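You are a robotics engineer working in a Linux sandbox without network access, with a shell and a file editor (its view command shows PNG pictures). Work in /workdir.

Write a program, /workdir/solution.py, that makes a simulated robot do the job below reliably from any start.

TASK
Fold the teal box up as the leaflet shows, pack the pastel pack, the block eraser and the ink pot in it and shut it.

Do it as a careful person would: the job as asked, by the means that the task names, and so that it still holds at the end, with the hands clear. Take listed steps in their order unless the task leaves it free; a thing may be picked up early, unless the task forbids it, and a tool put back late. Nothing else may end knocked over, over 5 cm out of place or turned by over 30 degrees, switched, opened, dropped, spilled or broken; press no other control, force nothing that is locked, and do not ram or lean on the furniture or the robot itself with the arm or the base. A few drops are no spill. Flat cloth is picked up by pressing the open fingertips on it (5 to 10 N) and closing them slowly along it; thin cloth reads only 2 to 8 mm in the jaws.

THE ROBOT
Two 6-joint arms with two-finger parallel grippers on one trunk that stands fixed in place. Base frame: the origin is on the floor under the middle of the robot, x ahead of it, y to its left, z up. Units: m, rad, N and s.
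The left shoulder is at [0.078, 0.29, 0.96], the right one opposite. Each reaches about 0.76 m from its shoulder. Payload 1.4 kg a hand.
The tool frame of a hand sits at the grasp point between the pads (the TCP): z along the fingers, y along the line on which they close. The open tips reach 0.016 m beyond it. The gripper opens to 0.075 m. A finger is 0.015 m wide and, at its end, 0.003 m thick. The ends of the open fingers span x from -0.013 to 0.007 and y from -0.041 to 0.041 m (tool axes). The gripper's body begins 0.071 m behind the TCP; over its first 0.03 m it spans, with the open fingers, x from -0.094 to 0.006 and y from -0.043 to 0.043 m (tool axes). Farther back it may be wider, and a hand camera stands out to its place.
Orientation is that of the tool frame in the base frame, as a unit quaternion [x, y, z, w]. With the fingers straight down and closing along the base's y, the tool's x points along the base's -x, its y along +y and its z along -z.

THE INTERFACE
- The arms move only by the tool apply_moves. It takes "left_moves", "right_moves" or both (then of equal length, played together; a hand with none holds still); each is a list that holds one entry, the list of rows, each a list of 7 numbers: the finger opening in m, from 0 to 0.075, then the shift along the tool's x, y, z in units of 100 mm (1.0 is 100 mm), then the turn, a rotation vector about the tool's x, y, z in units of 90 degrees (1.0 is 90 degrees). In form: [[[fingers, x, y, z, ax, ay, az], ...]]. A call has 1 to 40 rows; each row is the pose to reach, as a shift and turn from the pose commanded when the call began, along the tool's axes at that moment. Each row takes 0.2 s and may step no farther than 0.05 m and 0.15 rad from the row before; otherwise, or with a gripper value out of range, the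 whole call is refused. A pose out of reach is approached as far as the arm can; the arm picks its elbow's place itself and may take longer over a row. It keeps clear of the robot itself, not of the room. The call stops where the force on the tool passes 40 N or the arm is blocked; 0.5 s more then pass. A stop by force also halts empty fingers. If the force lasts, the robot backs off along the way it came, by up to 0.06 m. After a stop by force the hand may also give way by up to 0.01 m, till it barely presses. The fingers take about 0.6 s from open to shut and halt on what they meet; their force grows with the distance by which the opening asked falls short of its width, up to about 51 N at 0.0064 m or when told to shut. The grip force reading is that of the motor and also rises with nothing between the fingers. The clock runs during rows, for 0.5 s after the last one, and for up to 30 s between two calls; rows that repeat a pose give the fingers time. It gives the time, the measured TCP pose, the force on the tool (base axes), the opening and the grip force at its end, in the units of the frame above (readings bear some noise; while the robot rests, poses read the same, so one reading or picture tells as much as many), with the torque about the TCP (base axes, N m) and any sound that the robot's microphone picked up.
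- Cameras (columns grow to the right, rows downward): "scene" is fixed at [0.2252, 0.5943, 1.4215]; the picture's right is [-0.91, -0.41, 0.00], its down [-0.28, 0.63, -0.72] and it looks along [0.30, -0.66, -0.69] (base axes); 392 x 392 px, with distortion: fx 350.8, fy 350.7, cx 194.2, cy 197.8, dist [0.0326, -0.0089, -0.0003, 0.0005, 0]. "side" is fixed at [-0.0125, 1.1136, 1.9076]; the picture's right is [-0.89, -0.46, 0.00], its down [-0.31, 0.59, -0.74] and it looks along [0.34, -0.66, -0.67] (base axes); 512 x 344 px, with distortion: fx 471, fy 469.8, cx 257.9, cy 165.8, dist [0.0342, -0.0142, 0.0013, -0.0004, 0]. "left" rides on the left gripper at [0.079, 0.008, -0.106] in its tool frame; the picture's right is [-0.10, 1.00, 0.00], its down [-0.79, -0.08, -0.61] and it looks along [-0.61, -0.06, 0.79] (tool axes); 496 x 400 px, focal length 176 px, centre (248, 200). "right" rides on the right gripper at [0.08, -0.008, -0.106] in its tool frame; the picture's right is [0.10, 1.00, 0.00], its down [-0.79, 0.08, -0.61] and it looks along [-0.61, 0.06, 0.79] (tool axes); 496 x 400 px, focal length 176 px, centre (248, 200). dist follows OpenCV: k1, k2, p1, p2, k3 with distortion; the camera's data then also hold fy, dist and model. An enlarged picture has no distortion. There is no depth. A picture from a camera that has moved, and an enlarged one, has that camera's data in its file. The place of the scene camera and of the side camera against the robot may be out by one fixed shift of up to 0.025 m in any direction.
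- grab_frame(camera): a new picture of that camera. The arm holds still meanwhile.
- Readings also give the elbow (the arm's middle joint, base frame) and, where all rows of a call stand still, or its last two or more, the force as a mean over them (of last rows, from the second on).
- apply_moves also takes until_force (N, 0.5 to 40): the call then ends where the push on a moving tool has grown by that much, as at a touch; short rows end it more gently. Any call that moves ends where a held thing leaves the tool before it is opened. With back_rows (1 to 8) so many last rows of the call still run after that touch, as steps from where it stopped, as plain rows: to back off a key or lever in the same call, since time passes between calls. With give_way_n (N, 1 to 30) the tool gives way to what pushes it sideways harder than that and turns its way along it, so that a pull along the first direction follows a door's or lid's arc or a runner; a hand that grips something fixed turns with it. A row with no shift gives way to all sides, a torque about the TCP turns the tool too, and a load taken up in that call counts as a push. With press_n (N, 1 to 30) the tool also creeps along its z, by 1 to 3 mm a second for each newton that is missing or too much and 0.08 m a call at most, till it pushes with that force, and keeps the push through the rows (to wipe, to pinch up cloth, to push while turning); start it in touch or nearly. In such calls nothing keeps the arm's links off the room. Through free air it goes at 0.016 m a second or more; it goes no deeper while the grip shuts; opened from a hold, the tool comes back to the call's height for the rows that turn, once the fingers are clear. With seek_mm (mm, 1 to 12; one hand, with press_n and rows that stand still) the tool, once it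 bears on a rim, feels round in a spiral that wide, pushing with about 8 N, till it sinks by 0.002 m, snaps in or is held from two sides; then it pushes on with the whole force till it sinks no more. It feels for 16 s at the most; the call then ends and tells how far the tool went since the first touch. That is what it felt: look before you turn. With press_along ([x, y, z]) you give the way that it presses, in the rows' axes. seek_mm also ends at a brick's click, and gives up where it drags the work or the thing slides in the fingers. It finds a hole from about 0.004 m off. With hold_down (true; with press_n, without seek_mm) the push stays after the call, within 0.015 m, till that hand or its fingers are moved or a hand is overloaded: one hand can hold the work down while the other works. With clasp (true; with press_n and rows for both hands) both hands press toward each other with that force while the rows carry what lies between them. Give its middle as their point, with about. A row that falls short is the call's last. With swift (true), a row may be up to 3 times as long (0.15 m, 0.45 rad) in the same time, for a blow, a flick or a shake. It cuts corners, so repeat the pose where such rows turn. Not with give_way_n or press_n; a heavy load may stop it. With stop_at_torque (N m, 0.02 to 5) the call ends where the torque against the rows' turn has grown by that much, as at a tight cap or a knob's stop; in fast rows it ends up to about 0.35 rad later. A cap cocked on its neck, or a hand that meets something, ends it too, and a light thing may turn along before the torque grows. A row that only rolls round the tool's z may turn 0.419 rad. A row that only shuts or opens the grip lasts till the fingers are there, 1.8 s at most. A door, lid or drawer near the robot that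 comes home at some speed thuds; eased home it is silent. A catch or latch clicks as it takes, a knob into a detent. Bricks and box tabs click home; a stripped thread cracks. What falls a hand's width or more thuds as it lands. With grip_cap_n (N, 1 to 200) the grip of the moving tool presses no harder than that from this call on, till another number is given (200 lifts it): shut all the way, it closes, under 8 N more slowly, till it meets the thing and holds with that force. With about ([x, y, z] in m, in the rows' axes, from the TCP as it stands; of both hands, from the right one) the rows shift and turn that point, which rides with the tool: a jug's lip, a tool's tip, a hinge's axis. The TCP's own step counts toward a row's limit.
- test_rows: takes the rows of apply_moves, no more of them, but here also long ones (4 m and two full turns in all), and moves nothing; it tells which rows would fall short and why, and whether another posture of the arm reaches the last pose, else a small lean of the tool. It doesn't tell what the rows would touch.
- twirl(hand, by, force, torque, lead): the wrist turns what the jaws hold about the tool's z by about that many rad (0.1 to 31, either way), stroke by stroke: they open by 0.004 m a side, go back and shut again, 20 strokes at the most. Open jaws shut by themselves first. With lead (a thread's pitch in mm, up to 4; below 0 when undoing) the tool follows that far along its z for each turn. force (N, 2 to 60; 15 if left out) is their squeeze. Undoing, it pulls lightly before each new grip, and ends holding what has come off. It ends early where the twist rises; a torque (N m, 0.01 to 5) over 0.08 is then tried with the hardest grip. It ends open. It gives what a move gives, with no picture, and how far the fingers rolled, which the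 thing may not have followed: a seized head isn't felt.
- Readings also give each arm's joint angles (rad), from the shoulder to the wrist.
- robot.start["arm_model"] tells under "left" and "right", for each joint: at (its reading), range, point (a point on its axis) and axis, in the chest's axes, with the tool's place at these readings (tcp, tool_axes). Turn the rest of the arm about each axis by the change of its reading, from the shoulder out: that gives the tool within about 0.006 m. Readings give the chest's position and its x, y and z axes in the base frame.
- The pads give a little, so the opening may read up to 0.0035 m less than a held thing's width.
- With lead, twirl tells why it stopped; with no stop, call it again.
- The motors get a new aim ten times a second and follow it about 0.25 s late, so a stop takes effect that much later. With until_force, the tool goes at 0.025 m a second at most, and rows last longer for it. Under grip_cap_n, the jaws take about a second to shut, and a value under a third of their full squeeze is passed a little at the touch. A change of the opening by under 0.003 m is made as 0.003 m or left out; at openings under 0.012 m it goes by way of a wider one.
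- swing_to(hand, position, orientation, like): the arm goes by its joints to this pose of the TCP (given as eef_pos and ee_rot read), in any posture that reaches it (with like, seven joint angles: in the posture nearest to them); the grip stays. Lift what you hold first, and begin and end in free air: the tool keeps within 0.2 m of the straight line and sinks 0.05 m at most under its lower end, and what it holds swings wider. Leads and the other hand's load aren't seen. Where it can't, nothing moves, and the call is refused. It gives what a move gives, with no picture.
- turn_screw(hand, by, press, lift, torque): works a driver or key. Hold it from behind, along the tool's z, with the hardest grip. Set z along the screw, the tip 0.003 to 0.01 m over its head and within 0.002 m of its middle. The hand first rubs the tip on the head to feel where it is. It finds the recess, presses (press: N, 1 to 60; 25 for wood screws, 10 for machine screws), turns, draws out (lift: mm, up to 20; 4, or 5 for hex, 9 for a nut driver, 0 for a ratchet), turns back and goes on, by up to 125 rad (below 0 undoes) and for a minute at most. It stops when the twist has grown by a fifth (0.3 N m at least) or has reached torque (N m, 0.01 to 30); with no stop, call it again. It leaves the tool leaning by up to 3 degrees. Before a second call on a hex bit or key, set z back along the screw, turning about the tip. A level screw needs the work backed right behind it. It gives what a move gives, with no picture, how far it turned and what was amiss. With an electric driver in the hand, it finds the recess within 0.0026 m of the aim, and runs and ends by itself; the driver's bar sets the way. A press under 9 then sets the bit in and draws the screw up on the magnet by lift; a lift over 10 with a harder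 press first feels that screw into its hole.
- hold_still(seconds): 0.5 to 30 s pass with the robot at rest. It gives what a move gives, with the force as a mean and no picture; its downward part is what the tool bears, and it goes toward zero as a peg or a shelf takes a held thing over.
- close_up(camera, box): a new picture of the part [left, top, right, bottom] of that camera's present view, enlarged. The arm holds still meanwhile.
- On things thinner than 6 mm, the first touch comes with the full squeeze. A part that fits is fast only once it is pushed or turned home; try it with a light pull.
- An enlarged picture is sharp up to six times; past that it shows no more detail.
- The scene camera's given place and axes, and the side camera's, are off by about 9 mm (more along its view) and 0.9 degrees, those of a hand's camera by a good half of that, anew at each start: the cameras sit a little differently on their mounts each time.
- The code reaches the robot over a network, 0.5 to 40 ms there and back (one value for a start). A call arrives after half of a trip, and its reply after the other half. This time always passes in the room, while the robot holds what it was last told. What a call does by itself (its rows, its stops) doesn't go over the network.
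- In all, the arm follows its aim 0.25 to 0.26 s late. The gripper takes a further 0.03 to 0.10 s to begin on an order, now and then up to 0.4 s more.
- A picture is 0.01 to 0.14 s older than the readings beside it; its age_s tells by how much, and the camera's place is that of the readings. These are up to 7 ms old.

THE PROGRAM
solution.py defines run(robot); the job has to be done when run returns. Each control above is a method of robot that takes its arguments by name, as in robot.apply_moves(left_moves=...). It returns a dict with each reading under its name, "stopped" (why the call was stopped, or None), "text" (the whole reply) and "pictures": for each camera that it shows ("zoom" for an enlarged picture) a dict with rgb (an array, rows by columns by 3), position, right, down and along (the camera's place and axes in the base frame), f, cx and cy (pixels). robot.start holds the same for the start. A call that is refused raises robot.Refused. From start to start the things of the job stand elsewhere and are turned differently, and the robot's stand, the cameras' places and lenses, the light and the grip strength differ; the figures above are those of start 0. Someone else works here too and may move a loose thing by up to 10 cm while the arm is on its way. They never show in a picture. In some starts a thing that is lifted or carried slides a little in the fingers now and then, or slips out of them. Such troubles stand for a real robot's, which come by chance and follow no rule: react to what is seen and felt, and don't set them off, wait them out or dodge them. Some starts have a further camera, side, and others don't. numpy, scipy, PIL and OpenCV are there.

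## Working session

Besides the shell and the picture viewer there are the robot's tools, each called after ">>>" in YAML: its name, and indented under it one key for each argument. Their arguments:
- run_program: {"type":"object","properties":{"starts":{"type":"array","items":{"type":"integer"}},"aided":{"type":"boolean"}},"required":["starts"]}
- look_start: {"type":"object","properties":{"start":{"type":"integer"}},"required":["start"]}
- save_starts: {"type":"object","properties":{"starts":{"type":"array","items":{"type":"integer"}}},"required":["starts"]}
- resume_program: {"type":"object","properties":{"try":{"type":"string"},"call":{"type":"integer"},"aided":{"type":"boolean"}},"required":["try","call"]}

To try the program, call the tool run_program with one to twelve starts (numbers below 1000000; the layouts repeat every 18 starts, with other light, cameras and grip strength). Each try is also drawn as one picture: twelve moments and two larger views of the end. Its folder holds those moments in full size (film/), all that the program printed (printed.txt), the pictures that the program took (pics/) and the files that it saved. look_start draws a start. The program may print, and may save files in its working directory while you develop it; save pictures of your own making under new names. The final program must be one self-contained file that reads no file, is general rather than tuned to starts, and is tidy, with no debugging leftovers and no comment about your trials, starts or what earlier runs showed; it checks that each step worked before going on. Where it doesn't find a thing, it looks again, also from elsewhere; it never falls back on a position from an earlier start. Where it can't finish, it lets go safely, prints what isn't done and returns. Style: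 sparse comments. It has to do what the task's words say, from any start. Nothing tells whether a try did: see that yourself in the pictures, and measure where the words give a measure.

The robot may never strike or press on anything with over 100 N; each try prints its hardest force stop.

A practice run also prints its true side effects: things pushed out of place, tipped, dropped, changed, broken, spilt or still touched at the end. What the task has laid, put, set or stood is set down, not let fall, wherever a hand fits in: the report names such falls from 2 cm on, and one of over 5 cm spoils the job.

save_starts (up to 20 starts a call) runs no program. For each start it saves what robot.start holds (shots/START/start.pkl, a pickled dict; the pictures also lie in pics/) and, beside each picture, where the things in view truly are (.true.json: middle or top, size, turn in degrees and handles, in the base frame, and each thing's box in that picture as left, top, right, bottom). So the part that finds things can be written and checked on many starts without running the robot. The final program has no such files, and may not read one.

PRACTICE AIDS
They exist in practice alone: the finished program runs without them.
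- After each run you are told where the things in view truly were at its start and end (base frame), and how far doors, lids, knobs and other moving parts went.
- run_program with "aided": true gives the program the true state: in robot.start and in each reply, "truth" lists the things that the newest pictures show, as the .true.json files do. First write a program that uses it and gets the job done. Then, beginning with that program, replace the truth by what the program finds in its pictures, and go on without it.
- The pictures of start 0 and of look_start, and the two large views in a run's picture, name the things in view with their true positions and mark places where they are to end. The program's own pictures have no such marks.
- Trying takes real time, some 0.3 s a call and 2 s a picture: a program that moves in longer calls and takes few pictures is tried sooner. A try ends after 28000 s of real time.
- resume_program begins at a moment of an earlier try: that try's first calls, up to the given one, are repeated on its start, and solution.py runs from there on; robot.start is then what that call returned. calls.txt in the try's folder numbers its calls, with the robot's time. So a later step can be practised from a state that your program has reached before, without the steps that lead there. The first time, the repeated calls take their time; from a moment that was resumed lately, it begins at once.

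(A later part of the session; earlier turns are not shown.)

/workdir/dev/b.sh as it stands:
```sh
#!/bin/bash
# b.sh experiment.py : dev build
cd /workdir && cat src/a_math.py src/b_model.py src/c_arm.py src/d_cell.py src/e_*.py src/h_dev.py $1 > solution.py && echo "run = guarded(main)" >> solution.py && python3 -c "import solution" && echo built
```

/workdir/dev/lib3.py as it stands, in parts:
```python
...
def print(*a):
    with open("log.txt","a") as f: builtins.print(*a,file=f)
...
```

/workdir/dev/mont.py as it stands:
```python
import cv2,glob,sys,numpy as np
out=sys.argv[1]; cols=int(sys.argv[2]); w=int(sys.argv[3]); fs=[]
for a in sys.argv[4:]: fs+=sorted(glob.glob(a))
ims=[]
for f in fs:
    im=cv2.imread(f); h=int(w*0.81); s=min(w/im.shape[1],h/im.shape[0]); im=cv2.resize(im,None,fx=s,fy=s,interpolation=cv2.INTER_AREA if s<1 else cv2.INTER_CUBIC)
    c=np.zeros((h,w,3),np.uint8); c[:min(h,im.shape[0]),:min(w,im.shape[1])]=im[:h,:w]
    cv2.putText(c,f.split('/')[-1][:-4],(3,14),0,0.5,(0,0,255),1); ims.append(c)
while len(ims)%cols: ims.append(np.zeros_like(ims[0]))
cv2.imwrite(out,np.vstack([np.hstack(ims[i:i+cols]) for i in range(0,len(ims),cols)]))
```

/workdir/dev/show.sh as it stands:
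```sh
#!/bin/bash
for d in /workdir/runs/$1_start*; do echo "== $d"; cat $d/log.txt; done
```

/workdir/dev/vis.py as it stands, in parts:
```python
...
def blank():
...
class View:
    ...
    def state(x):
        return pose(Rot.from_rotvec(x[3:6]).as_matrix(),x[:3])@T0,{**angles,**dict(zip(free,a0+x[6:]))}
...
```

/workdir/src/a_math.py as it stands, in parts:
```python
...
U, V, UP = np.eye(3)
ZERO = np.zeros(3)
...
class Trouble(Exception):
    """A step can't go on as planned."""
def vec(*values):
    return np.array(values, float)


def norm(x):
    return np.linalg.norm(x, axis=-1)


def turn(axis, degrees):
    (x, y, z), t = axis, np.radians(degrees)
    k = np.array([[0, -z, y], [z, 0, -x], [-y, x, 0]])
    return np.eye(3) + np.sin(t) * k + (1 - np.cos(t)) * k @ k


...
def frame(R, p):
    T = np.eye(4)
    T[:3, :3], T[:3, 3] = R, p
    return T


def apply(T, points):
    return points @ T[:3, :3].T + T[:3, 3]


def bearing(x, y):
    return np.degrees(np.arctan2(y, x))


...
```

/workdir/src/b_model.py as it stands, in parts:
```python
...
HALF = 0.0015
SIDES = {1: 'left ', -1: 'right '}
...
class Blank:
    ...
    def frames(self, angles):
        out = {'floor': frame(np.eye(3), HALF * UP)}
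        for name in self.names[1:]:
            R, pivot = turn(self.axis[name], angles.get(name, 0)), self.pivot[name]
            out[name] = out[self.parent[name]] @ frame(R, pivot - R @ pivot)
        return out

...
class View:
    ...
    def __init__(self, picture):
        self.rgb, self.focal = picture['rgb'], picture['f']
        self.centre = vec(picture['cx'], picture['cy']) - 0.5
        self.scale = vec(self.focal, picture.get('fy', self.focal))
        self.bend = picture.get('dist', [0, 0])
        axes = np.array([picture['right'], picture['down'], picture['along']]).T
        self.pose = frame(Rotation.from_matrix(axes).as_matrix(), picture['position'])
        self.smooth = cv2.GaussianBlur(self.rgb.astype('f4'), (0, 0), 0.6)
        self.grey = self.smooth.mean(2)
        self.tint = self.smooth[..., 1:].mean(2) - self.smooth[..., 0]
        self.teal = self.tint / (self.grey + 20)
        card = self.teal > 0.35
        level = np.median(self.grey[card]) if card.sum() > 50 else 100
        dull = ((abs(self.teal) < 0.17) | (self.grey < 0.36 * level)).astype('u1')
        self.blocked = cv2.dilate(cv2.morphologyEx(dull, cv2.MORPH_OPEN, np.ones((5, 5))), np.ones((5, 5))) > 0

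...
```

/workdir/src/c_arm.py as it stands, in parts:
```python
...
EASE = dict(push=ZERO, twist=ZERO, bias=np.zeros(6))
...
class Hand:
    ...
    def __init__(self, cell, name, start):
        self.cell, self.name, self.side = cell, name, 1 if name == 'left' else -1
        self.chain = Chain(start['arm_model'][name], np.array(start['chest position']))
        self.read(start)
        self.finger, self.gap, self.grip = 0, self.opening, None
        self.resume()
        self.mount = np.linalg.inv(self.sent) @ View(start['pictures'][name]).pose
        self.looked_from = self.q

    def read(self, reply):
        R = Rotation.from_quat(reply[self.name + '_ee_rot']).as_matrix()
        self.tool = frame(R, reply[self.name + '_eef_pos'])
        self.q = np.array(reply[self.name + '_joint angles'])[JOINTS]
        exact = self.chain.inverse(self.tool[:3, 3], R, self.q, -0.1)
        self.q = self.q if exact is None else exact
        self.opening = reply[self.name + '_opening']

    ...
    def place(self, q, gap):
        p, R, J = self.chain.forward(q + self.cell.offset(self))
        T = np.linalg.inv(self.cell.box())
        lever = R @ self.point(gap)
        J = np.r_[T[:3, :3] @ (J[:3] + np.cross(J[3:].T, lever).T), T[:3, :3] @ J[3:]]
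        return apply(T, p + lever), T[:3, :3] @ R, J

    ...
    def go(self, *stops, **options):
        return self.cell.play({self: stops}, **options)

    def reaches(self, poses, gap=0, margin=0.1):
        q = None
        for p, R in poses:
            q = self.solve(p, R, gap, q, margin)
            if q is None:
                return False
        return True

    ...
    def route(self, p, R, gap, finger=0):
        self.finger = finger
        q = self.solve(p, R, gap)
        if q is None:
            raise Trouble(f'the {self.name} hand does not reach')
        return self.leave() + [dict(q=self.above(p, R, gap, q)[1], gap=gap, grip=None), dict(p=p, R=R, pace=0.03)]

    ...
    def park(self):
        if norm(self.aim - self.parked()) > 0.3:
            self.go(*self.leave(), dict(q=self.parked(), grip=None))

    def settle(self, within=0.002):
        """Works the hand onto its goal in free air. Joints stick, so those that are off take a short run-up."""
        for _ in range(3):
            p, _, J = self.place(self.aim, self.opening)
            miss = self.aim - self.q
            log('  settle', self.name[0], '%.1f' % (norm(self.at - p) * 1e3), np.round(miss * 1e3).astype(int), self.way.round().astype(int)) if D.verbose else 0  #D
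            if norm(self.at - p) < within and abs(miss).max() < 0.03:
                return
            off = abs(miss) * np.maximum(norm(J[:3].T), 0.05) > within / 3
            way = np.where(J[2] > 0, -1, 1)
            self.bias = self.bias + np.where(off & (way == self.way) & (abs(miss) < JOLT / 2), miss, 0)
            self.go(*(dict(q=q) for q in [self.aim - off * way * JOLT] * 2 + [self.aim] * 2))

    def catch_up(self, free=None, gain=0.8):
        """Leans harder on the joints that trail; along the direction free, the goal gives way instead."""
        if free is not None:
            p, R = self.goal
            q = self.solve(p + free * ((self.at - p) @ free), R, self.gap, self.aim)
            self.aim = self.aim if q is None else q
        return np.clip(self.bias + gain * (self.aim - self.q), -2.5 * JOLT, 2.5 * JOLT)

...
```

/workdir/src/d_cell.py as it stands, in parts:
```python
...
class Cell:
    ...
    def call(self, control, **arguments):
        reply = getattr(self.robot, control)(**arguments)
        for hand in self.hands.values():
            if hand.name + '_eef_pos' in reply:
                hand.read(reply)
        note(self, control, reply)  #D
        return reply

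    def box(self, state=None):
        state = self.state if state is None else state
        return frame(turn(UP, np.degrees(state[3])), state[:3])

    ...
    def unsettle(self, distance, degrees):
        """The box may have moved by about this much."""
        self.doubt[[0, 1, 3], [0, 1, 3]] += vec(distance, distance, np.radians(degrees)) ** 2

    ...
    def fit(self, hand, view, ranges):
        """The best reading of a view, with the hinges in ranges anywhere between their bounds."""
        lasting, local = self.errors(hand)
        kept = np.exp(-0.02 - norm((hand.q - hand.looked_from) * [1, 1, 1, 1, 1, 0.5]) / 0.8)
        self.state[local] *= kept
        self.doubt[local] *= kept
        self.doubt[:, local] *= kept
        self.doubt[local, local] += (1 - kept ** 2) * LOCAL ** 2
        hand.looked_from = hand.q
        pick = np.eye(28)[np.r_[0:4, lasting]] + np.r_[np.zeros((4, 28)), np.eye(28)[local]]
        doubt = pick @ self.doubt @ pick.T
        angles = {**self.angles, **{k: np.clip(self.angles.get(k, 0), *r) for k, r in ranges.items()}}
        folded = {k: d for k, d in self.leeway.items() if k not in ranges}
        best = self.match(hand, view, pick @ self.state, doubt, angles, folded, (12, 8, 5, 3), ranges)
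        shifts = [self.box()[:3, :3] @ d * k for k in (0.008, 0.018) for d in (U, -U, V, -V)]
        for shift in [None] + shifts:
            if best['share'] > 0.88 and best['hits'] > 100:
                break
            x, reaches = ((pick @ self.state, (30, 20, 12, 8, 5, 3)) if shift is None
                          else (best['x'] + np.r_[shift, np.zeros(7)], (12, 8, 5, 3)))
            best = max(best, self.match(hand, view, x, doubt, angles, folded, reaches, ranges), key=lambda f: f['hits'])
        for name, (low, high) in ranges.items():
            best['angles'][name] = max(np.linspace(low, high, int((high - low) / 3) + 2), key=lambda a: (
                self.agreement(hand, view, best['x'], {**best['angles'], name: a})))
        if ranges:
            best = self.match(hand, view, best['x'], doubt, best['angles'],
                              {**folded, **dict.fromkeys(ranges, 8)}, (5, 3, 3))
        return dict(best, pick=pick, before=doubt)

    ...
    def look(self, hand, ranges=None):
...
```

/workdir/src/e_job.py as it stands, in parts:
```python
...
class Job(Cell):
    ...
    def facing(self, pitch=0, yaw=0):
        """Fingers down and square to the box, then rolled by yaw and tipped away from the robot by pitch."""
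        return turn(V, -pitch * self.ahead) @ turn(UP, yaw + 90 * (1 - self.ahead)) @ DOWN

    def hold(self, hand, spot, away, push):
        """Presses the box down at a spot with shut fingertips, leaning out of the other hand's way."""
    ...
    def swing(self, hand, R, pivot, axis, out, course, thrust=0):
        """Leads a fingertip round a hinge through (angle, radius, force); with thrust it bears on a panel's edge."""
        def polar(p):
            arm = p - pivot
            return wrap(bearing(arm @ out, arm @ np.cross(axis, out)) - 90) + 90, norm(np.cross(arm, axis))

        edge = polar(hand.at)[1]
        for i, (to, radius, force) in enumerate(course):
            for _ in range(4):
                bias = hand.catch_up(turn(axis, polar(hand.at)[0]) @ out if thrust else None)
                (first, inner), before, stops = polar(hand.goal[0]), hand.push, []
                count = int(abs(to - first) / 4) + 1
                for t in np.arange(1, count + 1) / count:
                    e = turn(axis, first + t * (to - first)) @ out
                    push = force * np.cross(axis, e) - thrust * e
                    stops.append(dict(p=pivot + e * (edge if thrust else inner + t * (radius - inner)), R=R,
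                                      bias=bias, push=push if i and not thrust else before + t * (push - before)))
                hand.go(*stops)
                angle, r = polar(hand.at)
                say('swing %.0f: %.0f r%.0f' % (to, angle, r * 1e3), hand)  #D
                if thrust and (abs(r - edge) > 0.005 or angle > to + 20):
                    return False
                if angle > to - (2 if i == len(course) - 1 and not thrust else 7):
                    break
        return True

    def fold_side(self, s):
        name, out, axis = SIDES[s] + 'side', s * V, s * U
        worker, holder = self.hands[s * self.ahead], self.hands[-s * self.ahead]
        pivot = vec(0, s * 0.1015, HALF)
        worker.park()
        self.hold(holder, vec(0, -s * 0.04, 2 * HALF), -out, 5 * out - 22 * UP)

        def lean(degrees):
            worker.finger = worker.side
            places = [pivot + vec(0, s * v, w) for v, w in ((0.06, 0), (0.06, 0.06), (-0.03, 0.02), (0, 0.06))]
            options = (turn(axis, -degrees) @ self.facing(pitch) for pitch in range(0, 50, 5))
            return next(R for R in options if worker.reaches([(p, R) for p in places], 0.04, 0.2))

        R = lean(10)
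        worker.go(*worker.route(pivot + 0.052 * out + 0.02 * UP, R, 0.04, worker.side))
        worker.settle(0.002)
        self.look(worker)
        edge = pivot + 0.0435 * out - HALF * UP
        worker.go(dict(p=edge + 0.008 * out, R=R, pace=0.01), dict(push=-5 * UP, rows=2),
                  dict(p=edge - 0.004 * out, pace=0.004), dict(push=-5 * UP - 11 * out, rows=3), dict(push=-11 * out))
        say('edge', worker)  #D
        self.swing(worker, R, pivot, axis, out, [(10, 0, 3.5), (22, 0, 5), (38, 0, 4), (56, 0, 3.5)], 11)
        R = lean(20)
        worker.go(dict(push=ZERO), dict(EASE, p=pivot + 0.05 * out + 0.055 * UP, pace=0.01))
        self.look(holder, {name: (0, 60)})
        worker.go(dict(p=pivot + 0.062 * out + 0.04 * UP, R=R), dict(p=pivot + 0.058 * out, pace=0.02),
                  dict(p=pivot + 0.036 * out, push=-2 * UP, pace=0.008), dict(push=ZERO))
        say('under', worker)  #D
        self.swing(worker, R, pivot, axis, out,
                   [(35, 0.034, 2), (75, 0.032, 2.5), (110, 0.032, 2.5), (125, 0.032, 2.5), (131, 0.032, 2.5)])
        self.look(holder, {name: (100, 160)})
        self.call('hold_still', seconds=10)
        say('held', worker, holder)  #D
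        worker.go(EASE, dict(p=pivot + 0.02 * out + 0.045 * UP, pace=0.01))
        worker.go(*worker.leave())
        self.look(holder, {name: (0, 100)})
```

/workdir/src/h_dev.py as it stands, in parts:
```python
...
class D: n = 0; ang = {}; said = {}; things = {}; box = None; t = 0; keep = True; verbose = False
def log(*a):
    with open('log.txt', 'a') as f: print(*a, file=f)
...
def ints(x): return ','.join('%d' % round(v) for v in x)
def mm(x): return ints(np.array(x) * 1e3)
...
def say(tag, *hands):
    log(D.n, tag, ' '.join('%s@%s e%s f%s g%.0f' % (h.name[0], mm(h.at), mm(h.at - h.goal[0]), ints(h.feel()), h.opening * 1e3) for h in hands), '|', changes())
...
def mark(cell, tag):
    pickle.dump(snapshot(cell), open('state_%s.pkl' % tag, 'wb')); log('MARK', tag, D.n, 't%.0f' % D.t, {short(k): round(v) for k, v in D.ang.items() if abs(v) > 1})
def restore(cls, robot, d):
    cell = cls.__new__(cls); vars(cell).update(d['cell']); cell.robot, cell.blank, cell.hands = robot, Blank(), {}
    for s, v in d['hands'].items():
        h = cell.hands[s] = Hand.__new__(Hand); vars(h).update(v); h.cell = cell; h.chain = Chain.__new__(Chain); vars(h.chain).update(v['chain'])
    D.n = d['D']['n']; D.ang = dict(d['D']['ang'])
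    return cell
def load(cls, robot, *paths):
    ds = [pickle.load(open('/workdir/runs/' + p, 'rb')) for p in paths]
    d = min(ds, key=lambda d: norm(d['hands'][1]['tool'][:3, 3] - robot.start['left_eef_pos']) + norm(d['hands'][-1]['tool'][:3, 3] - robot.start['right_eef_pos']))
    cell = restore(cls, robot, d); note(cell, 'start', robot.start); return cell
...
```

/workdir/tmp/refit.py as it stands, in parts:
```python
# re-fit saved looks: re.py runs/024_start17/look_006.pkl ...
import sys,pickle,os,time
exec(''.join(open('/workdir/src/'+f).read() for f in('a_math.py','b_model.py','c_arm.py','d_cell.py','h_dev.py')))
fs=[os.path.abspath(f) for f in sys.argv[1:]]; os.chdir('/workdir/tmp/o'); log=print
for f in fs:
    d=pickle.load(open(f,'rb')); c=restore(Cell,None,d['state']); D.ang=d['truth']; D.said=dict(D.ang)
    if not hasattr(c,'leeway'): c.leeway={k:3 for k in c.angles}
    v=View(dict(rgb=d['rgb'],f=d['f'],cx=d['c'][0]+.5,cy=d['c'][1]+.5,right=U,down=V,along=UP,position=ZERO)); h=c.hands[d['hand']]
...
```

```bash
cd /workdir && dev/show.sh 025 | cut -c1-150
```

```text
== /workdir/runs/025_start0
0 look l 355 0.98 | box 0.411 0.104 5 t0
  settle r 5.0 [ -8  -5   6 -12   0   5] [ 1  1  1 -1 -1  1]
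  settle r 7.8 [  0  -6 -12  -1   0  -1] [ 1  1  1  1 -1  1]
  settle r 3.5 [  1   1   6 -21   0   0] [ 1  1  1  1 -1  1]
7 look r 220 0.90 | 
8 hold r@-3,-43,-2 e-3,-3,-5 f0,4,-20 g0 | 
  settle l 7.6 [ -3   0 -15  -4  -1   5] [ 1  1  1 -1 -1  1]
  settle l 3.4 [ 8 -1 -8 12  2  4] [ 1  1  1 -1 -1  1]
  settle l 3.7 [  8  -4  15 -12   1   4] [ 1  1  1 -1 -1  1]
13 look l 199 0.88 | 
14 edge l@5,141,0 e5,0,0 f0,-11,1 g41 | 
15 swing 10: 10 r40 l@5,141,8 e5,0,0 f0,-11,3 g41 | LS 10
16 swing 22: 23 r40 l@4,138,17 e4,0,0 f-1,-12,2 g41 | LS 22
17 swing 38: 32 r40 l@4,136,23 e4,3,-3 f-1,-11,-1 g41 | LS 32
18 swing 56: 125 r40 l@-10,79,35 e-10,-45,0 f0,1,-1 g40 | LS 10
20 look r 197 0.88 | 
21 under l@-4,158,0 e-4,20,-1 f1,-4,-2 g41 | 
22 swing 35: 25 r37 l@-2,135,17 e-2,5,-4 f1,-5,2 g41 | LS 32
23 swing 35: 28 r37 l@-2,134,19 e-2,5,-2 f1,-6,2 g41 | LS 35
24 swing 75: 88 r35 l@-1,103,36 e-1,-7,4 f0,-5,0 g41 | LS 89
25 swing 110: 122 r37 l@0,82,33 e0,-8,1 f1,-3,-1 g41 | LS 123
26 swing 125: 131 r37 l@0,78,29 e0,-6,2 f1,-2,-2 g41 | LS 132
27 swing 131: 133 r36 l@0,77,28 e0,-4,3 f1,-2,-3 g40 | LS 134
28 look r 131 0.88 | 
29 held l@0,76,28 e0,-4,2 f1,-2,-2 g40 r@-2,-42,4 e-3,-2,-4 f0,4,-21 g0 | LFE -2 LS 136 LBE -2
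32 look r 163 0.89 | LFE -1 LS 80 LBE -1
MARK side1 32 t59 {'LFE': -1, 'LS': 80, 'LBE': -1}
  settle l 6.2 [ -5  -1  -6 -13  -2   2] [ 1  1  1 -1 -1  1]
  settle l 2.8 [ 1 -3 10 -4 -2 -1] [ 1  1  1 -1 -1  1]
36 look l 202 0.90 | 
37 hold l@-1,41,2 e-1,1,-1 f0,-5,-21 g0 | 
  settle r 4.4 [ -5  -8   6 -13   3   7] [ 1  1  1 -1 -1  1]
  settle r 4.1 [-2 -7 -1 -3  3 -1] [ 1  1  1 -1 -1  1]
  settle r 5.7 [  0  -1 -13   0   2  -2] [ 1  1  1 -1 -1  1]
42 look r 155 0.87 | 
43 edge r@-3,-139,2 e-3,2,2 f0,11,-1 g41 | 
44 swing 10: 5 r37 r@-2,-139,5 e-2,0,-3 f0,11,1 g41 | RS 2
45 swing 22: 11 r37 r@-2,-138,8 e-2,-1,-7 f0,11,3 g41 | RS 7
46 swing 22: 14 r38 r@-2,-138,11 e-2,-1,-5 f1,11,4 g41 | RS 10
47 swing 22: 20 r38 r@-2,-137,15 e-2,0,-1 f1,11,4 g41 | RS 15
48 swing 38: 127 r44 r@3,-75,36 e3,56,11 f1,1,1 g40 | RS 9
50 look l 161 0.90 | 
51 under r@-1,-146,2 e-1,-8,0 f0,2,-1 g40 | 
52 swing 35: 17 r38 r@-2,-138,12 e-2,-9,-9 f0,3,3 g40 | RS 21
53 swing 35: 24 r38 r@-2,-136,17 e-2,-7,-4 f0,4,3 g40 | RS 27
54 swing 35: 25 r38 r@-2,-135,18 e-2,-6,-3 f0,5,4 g40 | 
55 swing 35: 30 r38 r@-2,-134,20 e-2,-5,-1 f1,5,3 g41 | RS 32
56 swing 75: 93 r37 r@-3,-100,39 e-3,10,6 f0,5,1 g40 | RS 92
57 swing 110: 117 r38 r@-2,-84,36 e-2,6,4 f1,4,-1 g40 | RS 117
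58 swing 125: 126 r38 r@-2,-79,32 e-2,4,4 f1,4,-3 g40 | RS 127
59 swing 131: 133 r38 r@-2,-76,29 e-2,5,3 f1,3,-3 g40 | RS 134
60 look l 113 0.89 | 
61 held r@-2,-75,29 e-2,5,3 f1,3,-3 g40 l@0,39,3 e-1,0,-1 f0,-5,-21 g0 | RFE -3 RS 136 RBE -3
64 look l 151 0.88 | RFE -1 RS 80 RBE -1
MARK sides 64 t119 {'LFE': -1, 'RFE': -1, 'LS': 80, 'RS': 80, 'LBE': -1, 'RBE': -1}
== /workdir/runs/025_start17
0 look l 346 0.96 | box 0.391 0.117 13 t0
  settle r 2.7 [-3 -1  0 -8 -4  1] [ 1  1  1 -1 -1  1]
4 look r 210 0.90 | 
5 hold r@-8,-40,0 e-8,0,-3 f1,5,-21 g0 | 
  settle l 7.0 [ -4  -8  -2 -14   0  -4] [ 1  1  1 -1 -1  1]
  settle l 1.4 [-1 -3 -1  7  1 -5] [ 1  1  1 -1 -1  1]
8 look l 198 0.89 | 
9 edge l@0,140,0 e0,-1,0 f0,-11,0 g41 | 
10 swing 10: 9 r38 l@0,139,8 e0,0,-1 f0,-11,2 g41 | LS 8
11 swing 22: 22 r39 l@0,137,16 e0,0,0 f0,-12,1 g41 | LS 19
12 swing 38: 32 r39 l@0,135,23 e0,2,-3 f0,-11,-2 g41 | LS 30
13 swing 56: 55 r40 l@1,125,34 e1,1,1 f0,-9,-6 g41 | LS 52
15 look r 177 0.86 | LS 22
16 under l@-3,156,0 e-3,19,-1 f0,-5,-3 g40 | 
17 swing 35: 37 r29 l@-1,125,19 e-1,-4,-2 f0,-3,2 g40 | LS 47
18 swing 75: 75 r29 l@0,109,30 e0,-1,-3 f0,-4,3 g40 | LS 73
19 swing 110: 107 r30 l@-1,93,30 e-1,2,-1 f0,-5,1 g40 | LS 105
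20 swing 125: 125 r32 l@-1,83,28 e0,0,0 f0,-4,0 g40 | LS 124
21 swing 131: 130 r32 l@-1,81,26 e-1,0,1 f0,-4,-1 g40 | LS 129
22 look r 136 0.89 LS 143(129) | 
23 held l@-1,79,26 e-1,-1,1 f0,-4,0 g40 r@-5,-40,4 e-8,1,-3 f1,5,-21 g0 | LS 131
26 look r 161 0.88 LS 82(78) | LS 78
MARK side1 26 t53 {'LS': 78}
  settle l 6.9 [ -4  -2  -6 -12   4   0] [ 1  1  1 -1 -1  1]
  settle l 1.7 [-1 -1 -3  2  5 -6] [ 1  1  1  1 -1  1]
30 look l 193 0.89 | 
31 hold l@-4,41,-2 e-4,1,-5 f1,-3,-18 g0 | 
  settle r 4.7 [-8 -5  0 -4  2  7] [ 1  1  1 -1 -1  1]
  settle r 5.2 [  2  -2 -17  19   2  -2] [ 1  1  1 -1 -1  1]
  settle r 4.1 [ 0 10 -5 10  2 -2] [ 1  1  1 -1 -1  1]
36 look r 165 0.89 | 
37 edge r@-1,-140,1 e-1,1,1 f0,11,1 g41 | 
38 swing 10: 6 r38 r@0,-139,6 e0,0,-2 f0,11,3 g41 | RS 5
39 swing 22: 14 r38 r@0,-139,11 e0,-2,-5 f0,12,3 g41 | RS 12
40 swing 22: 19 r38 r@0,-138,14 e0,-1,-2 f0,12,4 g41 | RS 16
41 swing 38: 41 r40 r@0,-131,28 e0,0,3 f0,11,-1 g41 | RS 38
42 swing 56: 94 r43 r@0,-99,44 e0,24,11 f0,5,-6 g40 | RS 92
44 look l 153 0.91 LS 82(78) RS 51(54) | RS 54
45 under r@-6,-142,1 e-6,-5,-1 f1,1,0 g40 | RS 41
46 swing 35: 41 r32 r@5,-126,22 e5,4,1 f0,1,2 g40 | RS 50
47 swing 75: 78 r32 r@2,-108,33 e2,2,0 f-1,2,0 g40 | RS 80
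48 swing 110: 100 r32 r@2,-96,33 e2,-6,2 f-1,3,-2 g40 | RS 100
49 swing 110: 104 r32 r@2,-94,33 e2,-3,1 f-1,4,-2 g40 | RS 104
50 swing 125: 123 r33 r@2,-84,29 e2,0,1 f-1,3,-3 g40 | RS 125
51 swing 131: 131 r33 r@2,-80,26 e2,0,1 f-1,3,-3 g40 | RS 132
52 look l 113 0.89 LS 82(78) | 
53 held r@2,-79,25 e2,1,0 f-1,3,-2 g40 l@-3,38,1 e-4,0,-5 f1,-4,-18 g0 | RFE -1 RS 135 RBE -1
56 look l 148 0.91 LS 82(78) RS 84(80) | RS 80
MARK sides 56 t113 {'RFE': -1, 'LS': 78, 'RS': 80, 'RBE': -1}
```

```bash
cd /workdir && python3 dev/mont.py tmp/a.png 2 800 runs/025_start17/fit_022.jpg runs/025_start17/fit_056.jpg
```

```text
(no output)
```

View /workdir/tmp/a.png

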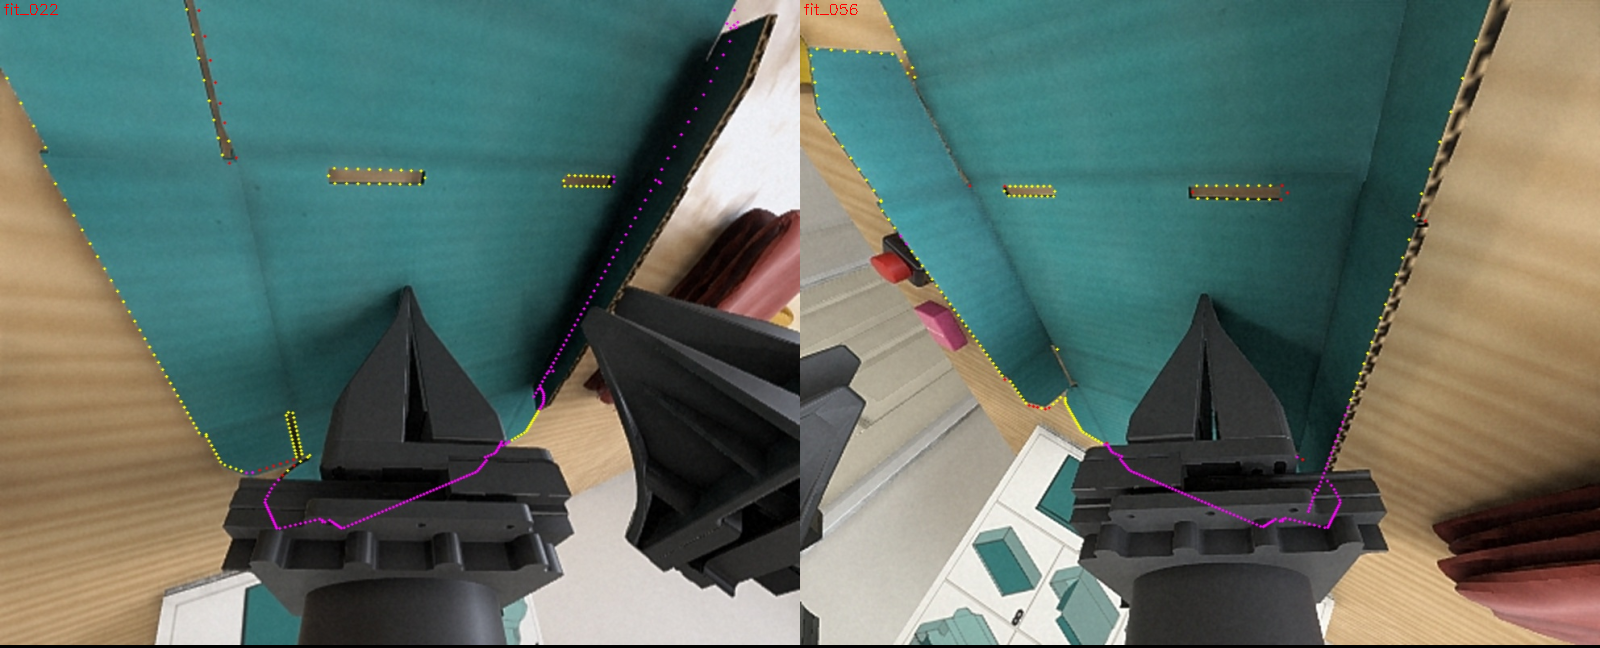

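```bash
cd /workdir/src && python3 - <<'E'
s=open('b_model.py').read()
s=s.replace("dull = ((abs(self.teal) < 0.17) | (self.grey < 0.36 * level)).astype('u1')","dull = ((abs(self.teal) < 0.17) | (self.grey < 0.36 * level) & (self.teal < 0.3)).astype('u1')")
open('b_model.py','w').write(s)
s=open('d_cell.py').read()
s=s.replace('''        kept = np.exp(-0.02 - norm((hand.q - hand.looked_from) * [1, 1, 1, 1, 1, 0.5]) / 0.8)
''','''        posture = np.r_[hand.q * [1, 1, 1, 1, 1, 0.5], hand.push / 15]
        kept = np.exp(-0.02 - norm(posture - hand.looked_from) / 0.8)
''').replace("hand.looked_from = hand.q\n","hand.looked_from = posture\n")
open('d_cell.py','w').write(s)
s=open('c_arm.py').read()
s=s.replace("self.looked_from = self.q","self.looked_from = np.zeros(9)")
a=s.index('    def settle(self'); b=s.index('    def catch_up(')
s=s[:a]+'''    def settle(self, within=0.003):
        """Works the hand onto its goal in free air."""
        for _ in range(3):
            p, _, J = self.place(self.aim, self.opening)
            miss = self.aim - self.q
            log('  settle', self.name[0], '%.1f' % (norm(self.at - p) * 1e3), mm(miss), ints(self.way)) if D.verbose else 0  #D
            if norm(self.at - p) < within and abs(miss).max() < 0.04:
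                return
            off = abs(miss) * np.maximum(norm(J[:3].T), 0.05) > within / 3
            self.bias = self.bias + 0.6 * miss * (off & (miss * self.way > 0))
            self.way = np.where(off, np.sign(miss), self.way)
            self.go(dict(q=self.aim))

'''+s[b:]
open('c_arm.py','w').write(s)
s=open('h_dev.py').read()
s=s.replace("    D.n = d['D']['n'];","    for h in cell.hands.values(): h.looked_from = np.resize(np.r_[h.looked_from, ZERO], 9)\n    D.n = d['D']['n'];")
open('h_dev.py','w').write(s)
E
cd /workdir; python3 tmp/refit.py runs/025_start17/look_0{15,22,26,44,52,56}.pkl runs/025_start0/look_0{28,60}.pkl;  python3 tmp/t1.py | awk '$5<0.85'
cat > tmp/ear.py <<'E'
import sys,pickle,os,time
exec(''.join(open('/workdir/src/'+f).read() for f in('a_math.py','b_model.py','c_arm.py','d_cell.py','e_job.py','h_dev.py')))
c=restore(Job,None,pickle.load(open('/workdir/runs/025_start0/state_sides.pkl','rb'))); c.state[4:]=0
def poses(s,e,sig,tau,flip,a0,a1=150):
    name=SIDES[s]+('front ear' if e<0 else 'back ear'); out=[]
    for a in np.linspace(a1,a0,7):
        F=c.blank.frames({SIDES[s]+'side':sig,name:a})[name]
        x=F[:3,:3]@(flip*e*U); z=F[:3,:3]@(-s*V); R=np.c_[x,np.cross(z,x),z]@turn(V,tau)
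        out.append((apply(F,vec(e*0.0905,s*0.13,0)),R))
    return out
for x,y in[(.34,.1),(.38,0),(.38,.05),(.38,.1),(.38,.15),(.42,.1)]:
    c.state[:4]=x,y,.74,0; o=[]
    for s in(1,-1):
        for e in(-1,1):
            r=[]
            for h in c.hands.values():
                opts=sorted(itertools.product((80,70,60),(0,10,-10,20,-20),(-1,1),(0,15,30,45)),key=lambda k:(80-k[0])+abs(k[1])+k[3]*.5+k[2]*2)
                k=next((k for k in opts if h.reaches(poses(s,e,*k),margin=0.1)),None); r.append(h.name[0]+(ints(k) if k else '-'))
            o.append('%s%s %s'%('L' if s>0 else 'R','F' if e<0 else 'B',' '.join(r)))
    print(x,y,' | '.join(o),flush=True)
E
time python3 tmp/ear.py
```

```text
15 look r 181 0.88 0.2s | 
22 look r 159 0.82 0.2s | 
26 look r 165 0.91 LS 82(78) 0.3s | 
44 look l 162 0.90 LS 82(78) RS 52(54) 0.2s | 
52 look l 125 0.86 LS 82(78) 0.8s | 
56 look l 164 0.94 LS 82(78) RS 83(80) 0.9s | 
28 look r 157 0.79 0.2s | 
60 look l 138 0.87 1.0s | 
2 look l 275 0.75 | box 0.408 0.099 29 t0
5 look r 158 0.79 2.6s | 
11 look r 195 0.84 2.3s | 
12 look l 186 0.58 | box 0.433 0.058 177 t0
12 look r 222 0.67 2.1s | 
13 look r 228 0.64 2.0s | 
0.34 0.1 LF l80,0,-1,45 r- | LB l- r- | RF l80,0,1,0 r80,0,-1,15 | RB l80,0,1,30 r80,0,-1,0
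0.38 0 LF l80,0,-1,30 r80,-10,1,0 | LB l60,20,-1,45 r- | RF l80,-10,1,0 r80,0,-1,30 | RB l- r60,20,-1,45
0.38 0.05 LF l80,0,-1,30 r- | LB l- r- | RF l80,0,1,0 r80,0,-1,30 | RB l- r80,0,-1,0
0.38 0.1 LF l80,0,-1,45 r- | LB l- r- | RF l80,0,1,0 r80,0,-1,15 | RB l80,-10,1,45 r80,0,-1,0
0.38 0.15 LF l80,10,-1,45 r- | LB l- r- | RF l80,0,1,0 r80,0,-1,15 | RB l80,0,1,30 r80,-10,-1,0
0.42 0.1 LF l80,0,-1,45 r- | LB l- r- | RF l80,0,1,0 r80,0,-1,30 | RB l- r-
real	0m20.976s
user	0m20.680s
sys	0m0.029s
```

```bash
cd /workdir/src && python3 - <<'E'
s=open('e_job.py').read()
a=s.index("    def fold_side(self")
s=s[:a]+'''    def fold_side(self, s):
        name, out, axis = SIDES[s] + 'side', s * V, s * U
        worker, holder = self.hands[s * self.ahead], self.hands[-s * self.ahead]
        pivot = vec(0, s * 0.1015, HALF)
        worker.park()
        self.hold(holder, vec(0, -s * 0.04, 2 * HALF), -out, 5 * out - 22 * UP)

        def lean(degrees):
            worker.finger = worker.side
            places = [pivot + vec(0, s * v, w) for v, w in ((0.06, 0), (0.06, 0.06), (-0.03, 0.02), (0, 0.06))]
            options = (turn(axis, -degrees) @ self.facing(pitch) for pitch in range(0, 50, 5))
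            return next(R for R in options if worker.reaches([(p, R) for p in places], 0.04, 0.2))

        for _ in range(6):
            if self.angles.get(name, 0) < 7:
                R, edge = lean(10), pivot + 0.0435 * out - HALF * UP
                worker.go(*worker.route(edge + 0.01 * out + 0.02 * UP, R, 0.04, worker.side))
                worker.settle()
                self.look(worker)
                worker.go(dict(p=edge + 0.008 * out, R=R, pace=0.01), dict(push=-5 * UP, rows=2),
                          dict(p=edge - 0.004 * out, pace=0.004), dict(push=-5 * UP - 11 * out, rows=3),
                          dict(push=-11 * out))
                self.swing(worker, R, pivot, axis, out, [(10, 0, 3.5), (22, 0, 5), (34, 0, 4), (44, 0, 4)], 11)
                worker.go(dict(push=ZERO), dict(EASE, p=pivot + 0.05 * out + 0.055 * UP, pace=0.01))
                self.look(holder, {name: (0, 70)})
                continue
            R, start = lean(20), max(0, self.angles[name] - 35)
            worker.go(*worker.route(pivot + 0.06 * out + 0.04 * UP, R, 0.04, worker.side),
                      dict(p=pivot + turn(axis, start) @ out * 0.056, push=-2 * UP * (start == 0), pace=0.015),
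                      dict(p=pivot + turn(axis, start) @ out * 0.036, pace=0.006), dict(push=-2.5 * out))
            say('under', worker)  #D
            course = [(35, 0.034, 2), (75, 0.032, 2.5), (110, 0.032, 2.5), (125, 0.032, 2.5), (131, 0.032, 2.5)]
            self.swing(worker, R, pivot, axis, out, [c for c in course if c[0] > start + 15])
            self.call('hold_still', seconds=12)
            worker.go(EASE, dict(p=pivot + 0.02 * out + 0.055 * UP, pace=0.01))
            self.look(holder, {name: (0, 100)})
            if self.angles[name] > 72:
                return
        raise Trouble(f'the {name} is not folded up')

    def grasp(self, name, spot, along, flip, tilt, angles):
        """The pose of fingertips that reach along a panel to a spot on it, one on each face."""
        T = self.blank.frames({**self.angles, **angles})[name]
        y, z = flip * T[:3, 2], T[:3, :3] @ along
        return apply(T, spot), np.c_[np.cross(y, z), y, z] @ turn(V, tilt)

    def straddle(self, hand, pose, gap, depth=0.03):
        """Brings the open fingers over a panel's edge. pose() gives their place from the newest estimate."""
        p, R = pose()
        hand.go(*hand.route(p - depth * R[:, 2], R, gap))
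        hand.settle()
        self.look(hand)
        p, R = pose()
        hand.go(dict(p=p - depth * R[:, 2], R=R), dict(p=p, pace=0.012))
        hand.settle()

    def withdraw(self, hand, gap=0.025, depth=0.035):
        p, R = hand.goal
        hand.go(dict(EASE, gap=gap, grip=None, rows=3), dict(p=p - depth * R[:, 2], pace=0.015))

    def shift(self, s, x, y, yaw):
        """Takes the box by a raised side and slides it to a place in the base frame."""
        name = SIDES[s] + 'side'
        T = np.linalg.inv(self.box()) @ self.box(vec(x, y, self.state[2], np.radians(yaw)))

        def plans():
            for tilt, hand, flip in itertools.product((0, 12, 24, 36), (self.hands[s * self.ahead], ), SIDES):
                hand.finger = 0
                p, R = self.grasp(name, vec(0, s * 0.127, 0), -s * V, flip, tilt, {})
                if hand.reaches([(p + 0.06 * UP, R), (p, R), (apply(T, p), T[:3, :3] @ R)], margin=0.15):
                    yield hand, flip, tilt

        hand, flip, tilt = next(plans())
        self.hands[-hand.side].park()
        self.straddle(hand, lambda: self.grasp(name, vec(0, s * 0.127, 0), -s * V, flip, tilt, {}), 0.03)
        hand.go(dict(gap=0.003, grip=0, rows=3))
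        before = frame(*hand.place(hand.q, 0)[1::-1])
        T = np.linalg.inv(self.box()) @ self.box(vec(x, y, self.state[2], np.radians(yaw))) @ before
        hand.go(dict(p=T[:3, 3] + 0.002 * UP, R=T[:3, :3], pace=0.015))
        hand.settle()
        T = self.box() @ frame(*hand.place(hand.q, 0)[1::-1]) @ np.linalg.inv(before)
        self.state[[0, 1, 3]] = *T[:2, 3], np.radians(bearing(*T[:2, 0]))
        self.unsettle(0.005, 2)
        self.withdraw(hand)
        self.look(hand, {name: (60, 100)})

    def fold_ear(self, s, e):
        side, name = SIDES[s] + 'side', SIDES[s] + ('front ear' if e < 0 else 'back ear')
        worker, holder = self.hands[s * self.ahead], self.hands[-s * self.ahead]
        for _ in range(5):
            now = self.angles.get(name, 0)
            if now > 76:
                return
            worker.finger = 0

            def pose(angle, slope, flip, tilt):
                return self.grasp(name, vec(e * 0.09, s * 0.129, 0), -s * V, flip, tilt, {side: slope, name: angle})

            def plans():
                for last, slope, tilt in itertools.product((152, 125, 100, 75, 55), (80, 68), (0, 12, -12)):
                    for lead, flip in itertools.product((0, 20, 40), SIDES):
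                        course = np.linspace(now + lead, last, 7)
                        if last > now * 1.8 + 15 and worker.reaches(pose(a, slope, flip, tilt) for a in course[::-1]):
                            yield course, (slope, flip, tilt)

            course, way = next(plans())
            log('plan', name, ints(course[[0, -1]]), way)  #D
            self.straddle(worker, lambda: (pose(now, self.angles[side], *way[1:])[0], pose(course[0], *way)[1]), 0.04)
            say('in', worker)  #D
            stops = [dict(zip('pR', pose(a, *way)), gap=0.004, pace=0.008) for a in course]
            worker.go(dict(stops[0], rows=5), *stops[1:])
            worker.go(dict(bias=worker.catch_up()))
            say('rolled', worker)  #D
            self.call('hold_still', seconds=8 if course[-1] > 140 else 1)
            worker.go(*(dict(zip('pR', pose(a, *way)), pace=0.01)
                        for a in np.linspace(course[-1], max(course[0], 0.56 * course[-1]), 4)[1:]))
            self.withdraw(worker)
            self.look(worker, {side: (60, 95), name: (0, 120)})
        raise Trouble(f'the {name} is not folded in')

    def fold_ears(self, s):
        self.hands[s * self.ahead].park()
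        self.hold(self.hands[-s * self.ahead], vec(-0.02, -s * 0.055, 2 * HALF), -s * V, -12 * UP)
        for e in SIDES:
            self.fold_ear(s, e)


'''
s=s.replace("                say('swing %.0f: %.0f r%.0f' % (to, angle, r * 1e3), hand)  #D","                say('swing %.0f: %.0f r%.0f' % (to, angle, r * 1e3), hand) if D.verbose else 0  #D")
open('e_job.py','w').write(s)
E
cat > /workdir/dev/x2.py <<'E'
def main(robot):
    j = load(Job, robot, '025_start0/state_sides.pkl', '025_start17/state_sides.pkl')
    j.shift(1, 0.375, 0.11, 0)
    mark(j, 'shift')
    j.fold_ears(-1)
    j.fold_ears(1)
    mark(j, 'ears')
E
cd /workdir && dev/b.sh dev/x2.py; tail -2 runs/025_start0/calls.txt | cut -c1-200
```

```text
built
63 119.0 s apply_moves
64 119.0 s grab_frame
```

>>> resume_program:
  try: "025_start0"
  call: 64
  aided: true

```text
start 0: the program ran to its end; ended at 281 s after 76 calls; force stops 0; side effects: kit box is still touched; picture: runs/026_start0/film.png
truly, at the start (base frame, m): teal box middle [0.411, 0.104, 0.741], turned -85.0 degrees; pastel pack middle [0.433, -0.11, 0.748], turned -36.0 degrees; teal box inside top [0.413, 0.104, 0.743], turned -85.0 degrees; block eraser middle [0.319, -0.12, 0.748], turned 38.0 degrees; ink pot middle [0.638, -0.056, 0.755], turned 167.0 degrees; teal box wall top middle [0.301, 0.094, 0.741], turned to -0.0 degrees (shut 90.0, open 0.0); teal box front wall middle [0.326, 0.096, 0.741], turned to -0.0 degrees (shut 90.0, open 0.0); teal box inner wall middle [0.276, 0.092, 0.741], turned to 0.0 degrees (shut 90.0, open 0.0); teal box left front ear middle [0.313, 0.219, 0.741], turned to -0.0 degrees (shut 90.0, open 0.0); teal box right front ear middle [0.334, -0.026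, 0.741], turned to -0.0 degrees (shut 90.0, open 0.0); teal box left side middle [0.4, 0.227, 0.741], turned to 0.0 degrees (shut 90.0, open 0.0); teal box right side middle [0.422, -0.019, 0.741], turned to 0.0 degrees (shut 90.0, open 0.0); teal box back wall middle [0.496, 0.111, 0.741], turned to -0.0 degrees (shut 90.0, open 0.0); teal box left back ear middle [0.485, 0.234, 0.741], turned to 0.0 degrees (shut 90.0, open 0.0); teal box right back ear middle [0.506, -0.011, 0.741], turned to 0.0 degrees (shut 90.0, open 0.0); teal box lid middle [0.577, 0.118, 0.741], turned to -0.0 degrees (shut 90.0, open 0.0)
truly, at the end (base frame, m): teal box middle [0.371, 0.114, 0.741], turned -88.0 degrees; pastel pack middle [0.433, -0.11, 0.748], turned -36.0 degrees; teal box inside top [0.373, 0.114, 0.743], turned -88.0 degrees; block eraser middle [0.319, -0.12, 0.748], turned 38.0 degrees; ink pot middle [0.638, -0.056, 0.755], turned 167.0 degrees; teal box right front ear middle [0.313, 0.032, 0.768], turned to 88.7 degrees (shut 90.0, open 0.0); teal box right side middle [0.376, 0.008, 0.763], turned to 79.2 degrees (shut 90.0, open 0.0); teal box left back ear middle [0.43, 0.2, 0.769], turned to 87.1 degrees (shut 90.0, open 0.0); teal box right back ear middle [0.436, 0.035, 0.767], turned to 89.0 degrees (shut 90.0, open 0.0); teal box left side middle [0.367, 0.221, 0.762], turned to 74.5 degrees (shut 90.0, open 0.0); teal box front wall middle [0.285, 0.11, 0.742], turned to 0.2 degrees (shut 90.0, open 0.0); teal box wall top middle [0.261, 0.109, 0.742], turned to -0.0 degrees (shut 90.0, open 0.0); teal box back wall middle [0.457, 0.117, 0.742], turned to 0.0 degrees (shut 90.0, open 0.0); teal box inner wall middle [0.236, 0.108, 0.742], turned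 to -0.0 degrees (shut 90.0, open 0.0); teal box left lid wing middle [0.535, 0.234, 0.742], turned to 0.1 degrees (shut 90.0, open 0.0); teal box lid middle [0.537, 0.121, 0.742], turned to -0.0 degrees (shut 90.0, open 0.0)
truly, parts that move: teal box wall top turns from 90 (shut) to 0 (open) degrees: -0 at the start, -0 to -0 on the way, -0 at the end; teal box front wall turns from 90 (shut) to 0 (open) degrees: -0 at the start, -0 to 0.3 on the way, 0.2 at the end; teal box inner wall turns from 90 (shut) to 0 (open) degrees: 0 at the start, 0 to 0 on the way, -0 at the end; teal box left front ear turns from 90 (shut) to 0 (open) degrees: -0 at the start, -2.5 to -0 on the way, -1.2 at the end; teal box right front ear turns from 90 (shut) to 0 (open) degrees: -0 at the start, -2.7 to 149.6 on the way, 88.7 at the end; teal box left side turns from 90 (shut) to 0 (open) degrees: 0 at the start, 0 to 135.6 on the way, 74.5 at the end; teal box right side turns from 90 (shut) to 0 (open) degrees: 0 at the start, 0 to 135.7 on the way, 79.2 at the end; teal box back wall turns from 90 (shut) to 0 (open) degrees: -0 at the start, -0.1 to -0 on the way, 0 at the end
```

```bash
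cd /workdir && dev/show.sh 026 | cut -c1-170
```

```text
== /workdir/runs/026_start0
69 look l 168 0.84 | box 0.411 0.104 5 t0 LFE -1 RFE -1 LS 80 RS 80 LBE -1 RBE -1
74 look l 194 0.77 | box 0.370 0.113 3 t0
MARK shift 74 t134 {'LFE': -1, 'RFE': -1, 'LS': 80, 'RS': 80, 'LBE': -1, 'RBE': -1}
78 look l 203 0.93 | 
79 hold l@-24,57,0 e-4,2,-3 f0,0,-10 g0 | 
plan right back ear 0,152 (80, 1, 0)
83 look r 92 0.70 | 
84 in r@91,-104,28 e1,1,0 f0,0,0 g40 | 
86 rolled r@36,-94,27 e2,-2,-4 f-1,0,3 g4 | RS 78 RBE 149
90 look r 163 0.85 RS 63(80) RBE 23(86) | RS 80 RBE 86
plan right back ear 23,152 (80, 1, 0)
94 look r 120 0.85 RS 65(80) RBE 23(86) | 
98 in r@89,-102,36 e2,0,4 f-1,0,-1 g41 | 
100 rolled r@37,-90,33 e3,3,2 f-1,0,1 g3 | RS 71 RBE 150
104 look r 165 0.89 | RS 70 RBE 91
plan right front ear 20,152 (80, -1, 0)
107 look r 59 0.69 | RBE 89
108 in r@-89,-113,26 e1,-1,-1 f0,0,1 g39 | 
110 rolled r@-37,-93,30 e-2,0,-1 f1,0,0 g4 | RFE 148 RS 79
114 look r 161 0.82 | RFE 89
118 look r 153 0.91 | 
119 hold r@-22,-59,-1 e-2,-4,-4 f0,0,-11 g0 | 
plan left back ear 0,125 (80, -1, 0)
122 look l 144 0.88 | 
123 in l@88,106,28 e-2,0,0 f0,0,-1 g40 | 
125 rolled l@46,84,32 e2,2,0 f-1,-1,1 g4 | LS 76 LBE 122
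129 look l 263 0.84 LBE 44(66) | LBE 66
plan left back ear 84,152 (80, 1, 0)
133 look l 138 0.80 LBE 43(66) | 
134 in l@82,90,34 e0,1,1 f0,0,0 g40 | 
136 rolled l@37,91,32 e3,-2,1 f0,0,0 g5 | box 0.374 0.113 1 t0 LBE 148
140 look l 161 0.82 LBE 82(87) | box 0.371 0.114 2 t0 LBE 87
plan left front ear 40,152 (80, 1, 0)
TROUBLE the left hand does not reach 140 
```

```bash
cd /workdir && python3 dev/mont.py tmp/a.png 3 620 runs/026_start0/fit_{090,104,129,140,083,107}.jpg
```

```text
(no output)
```

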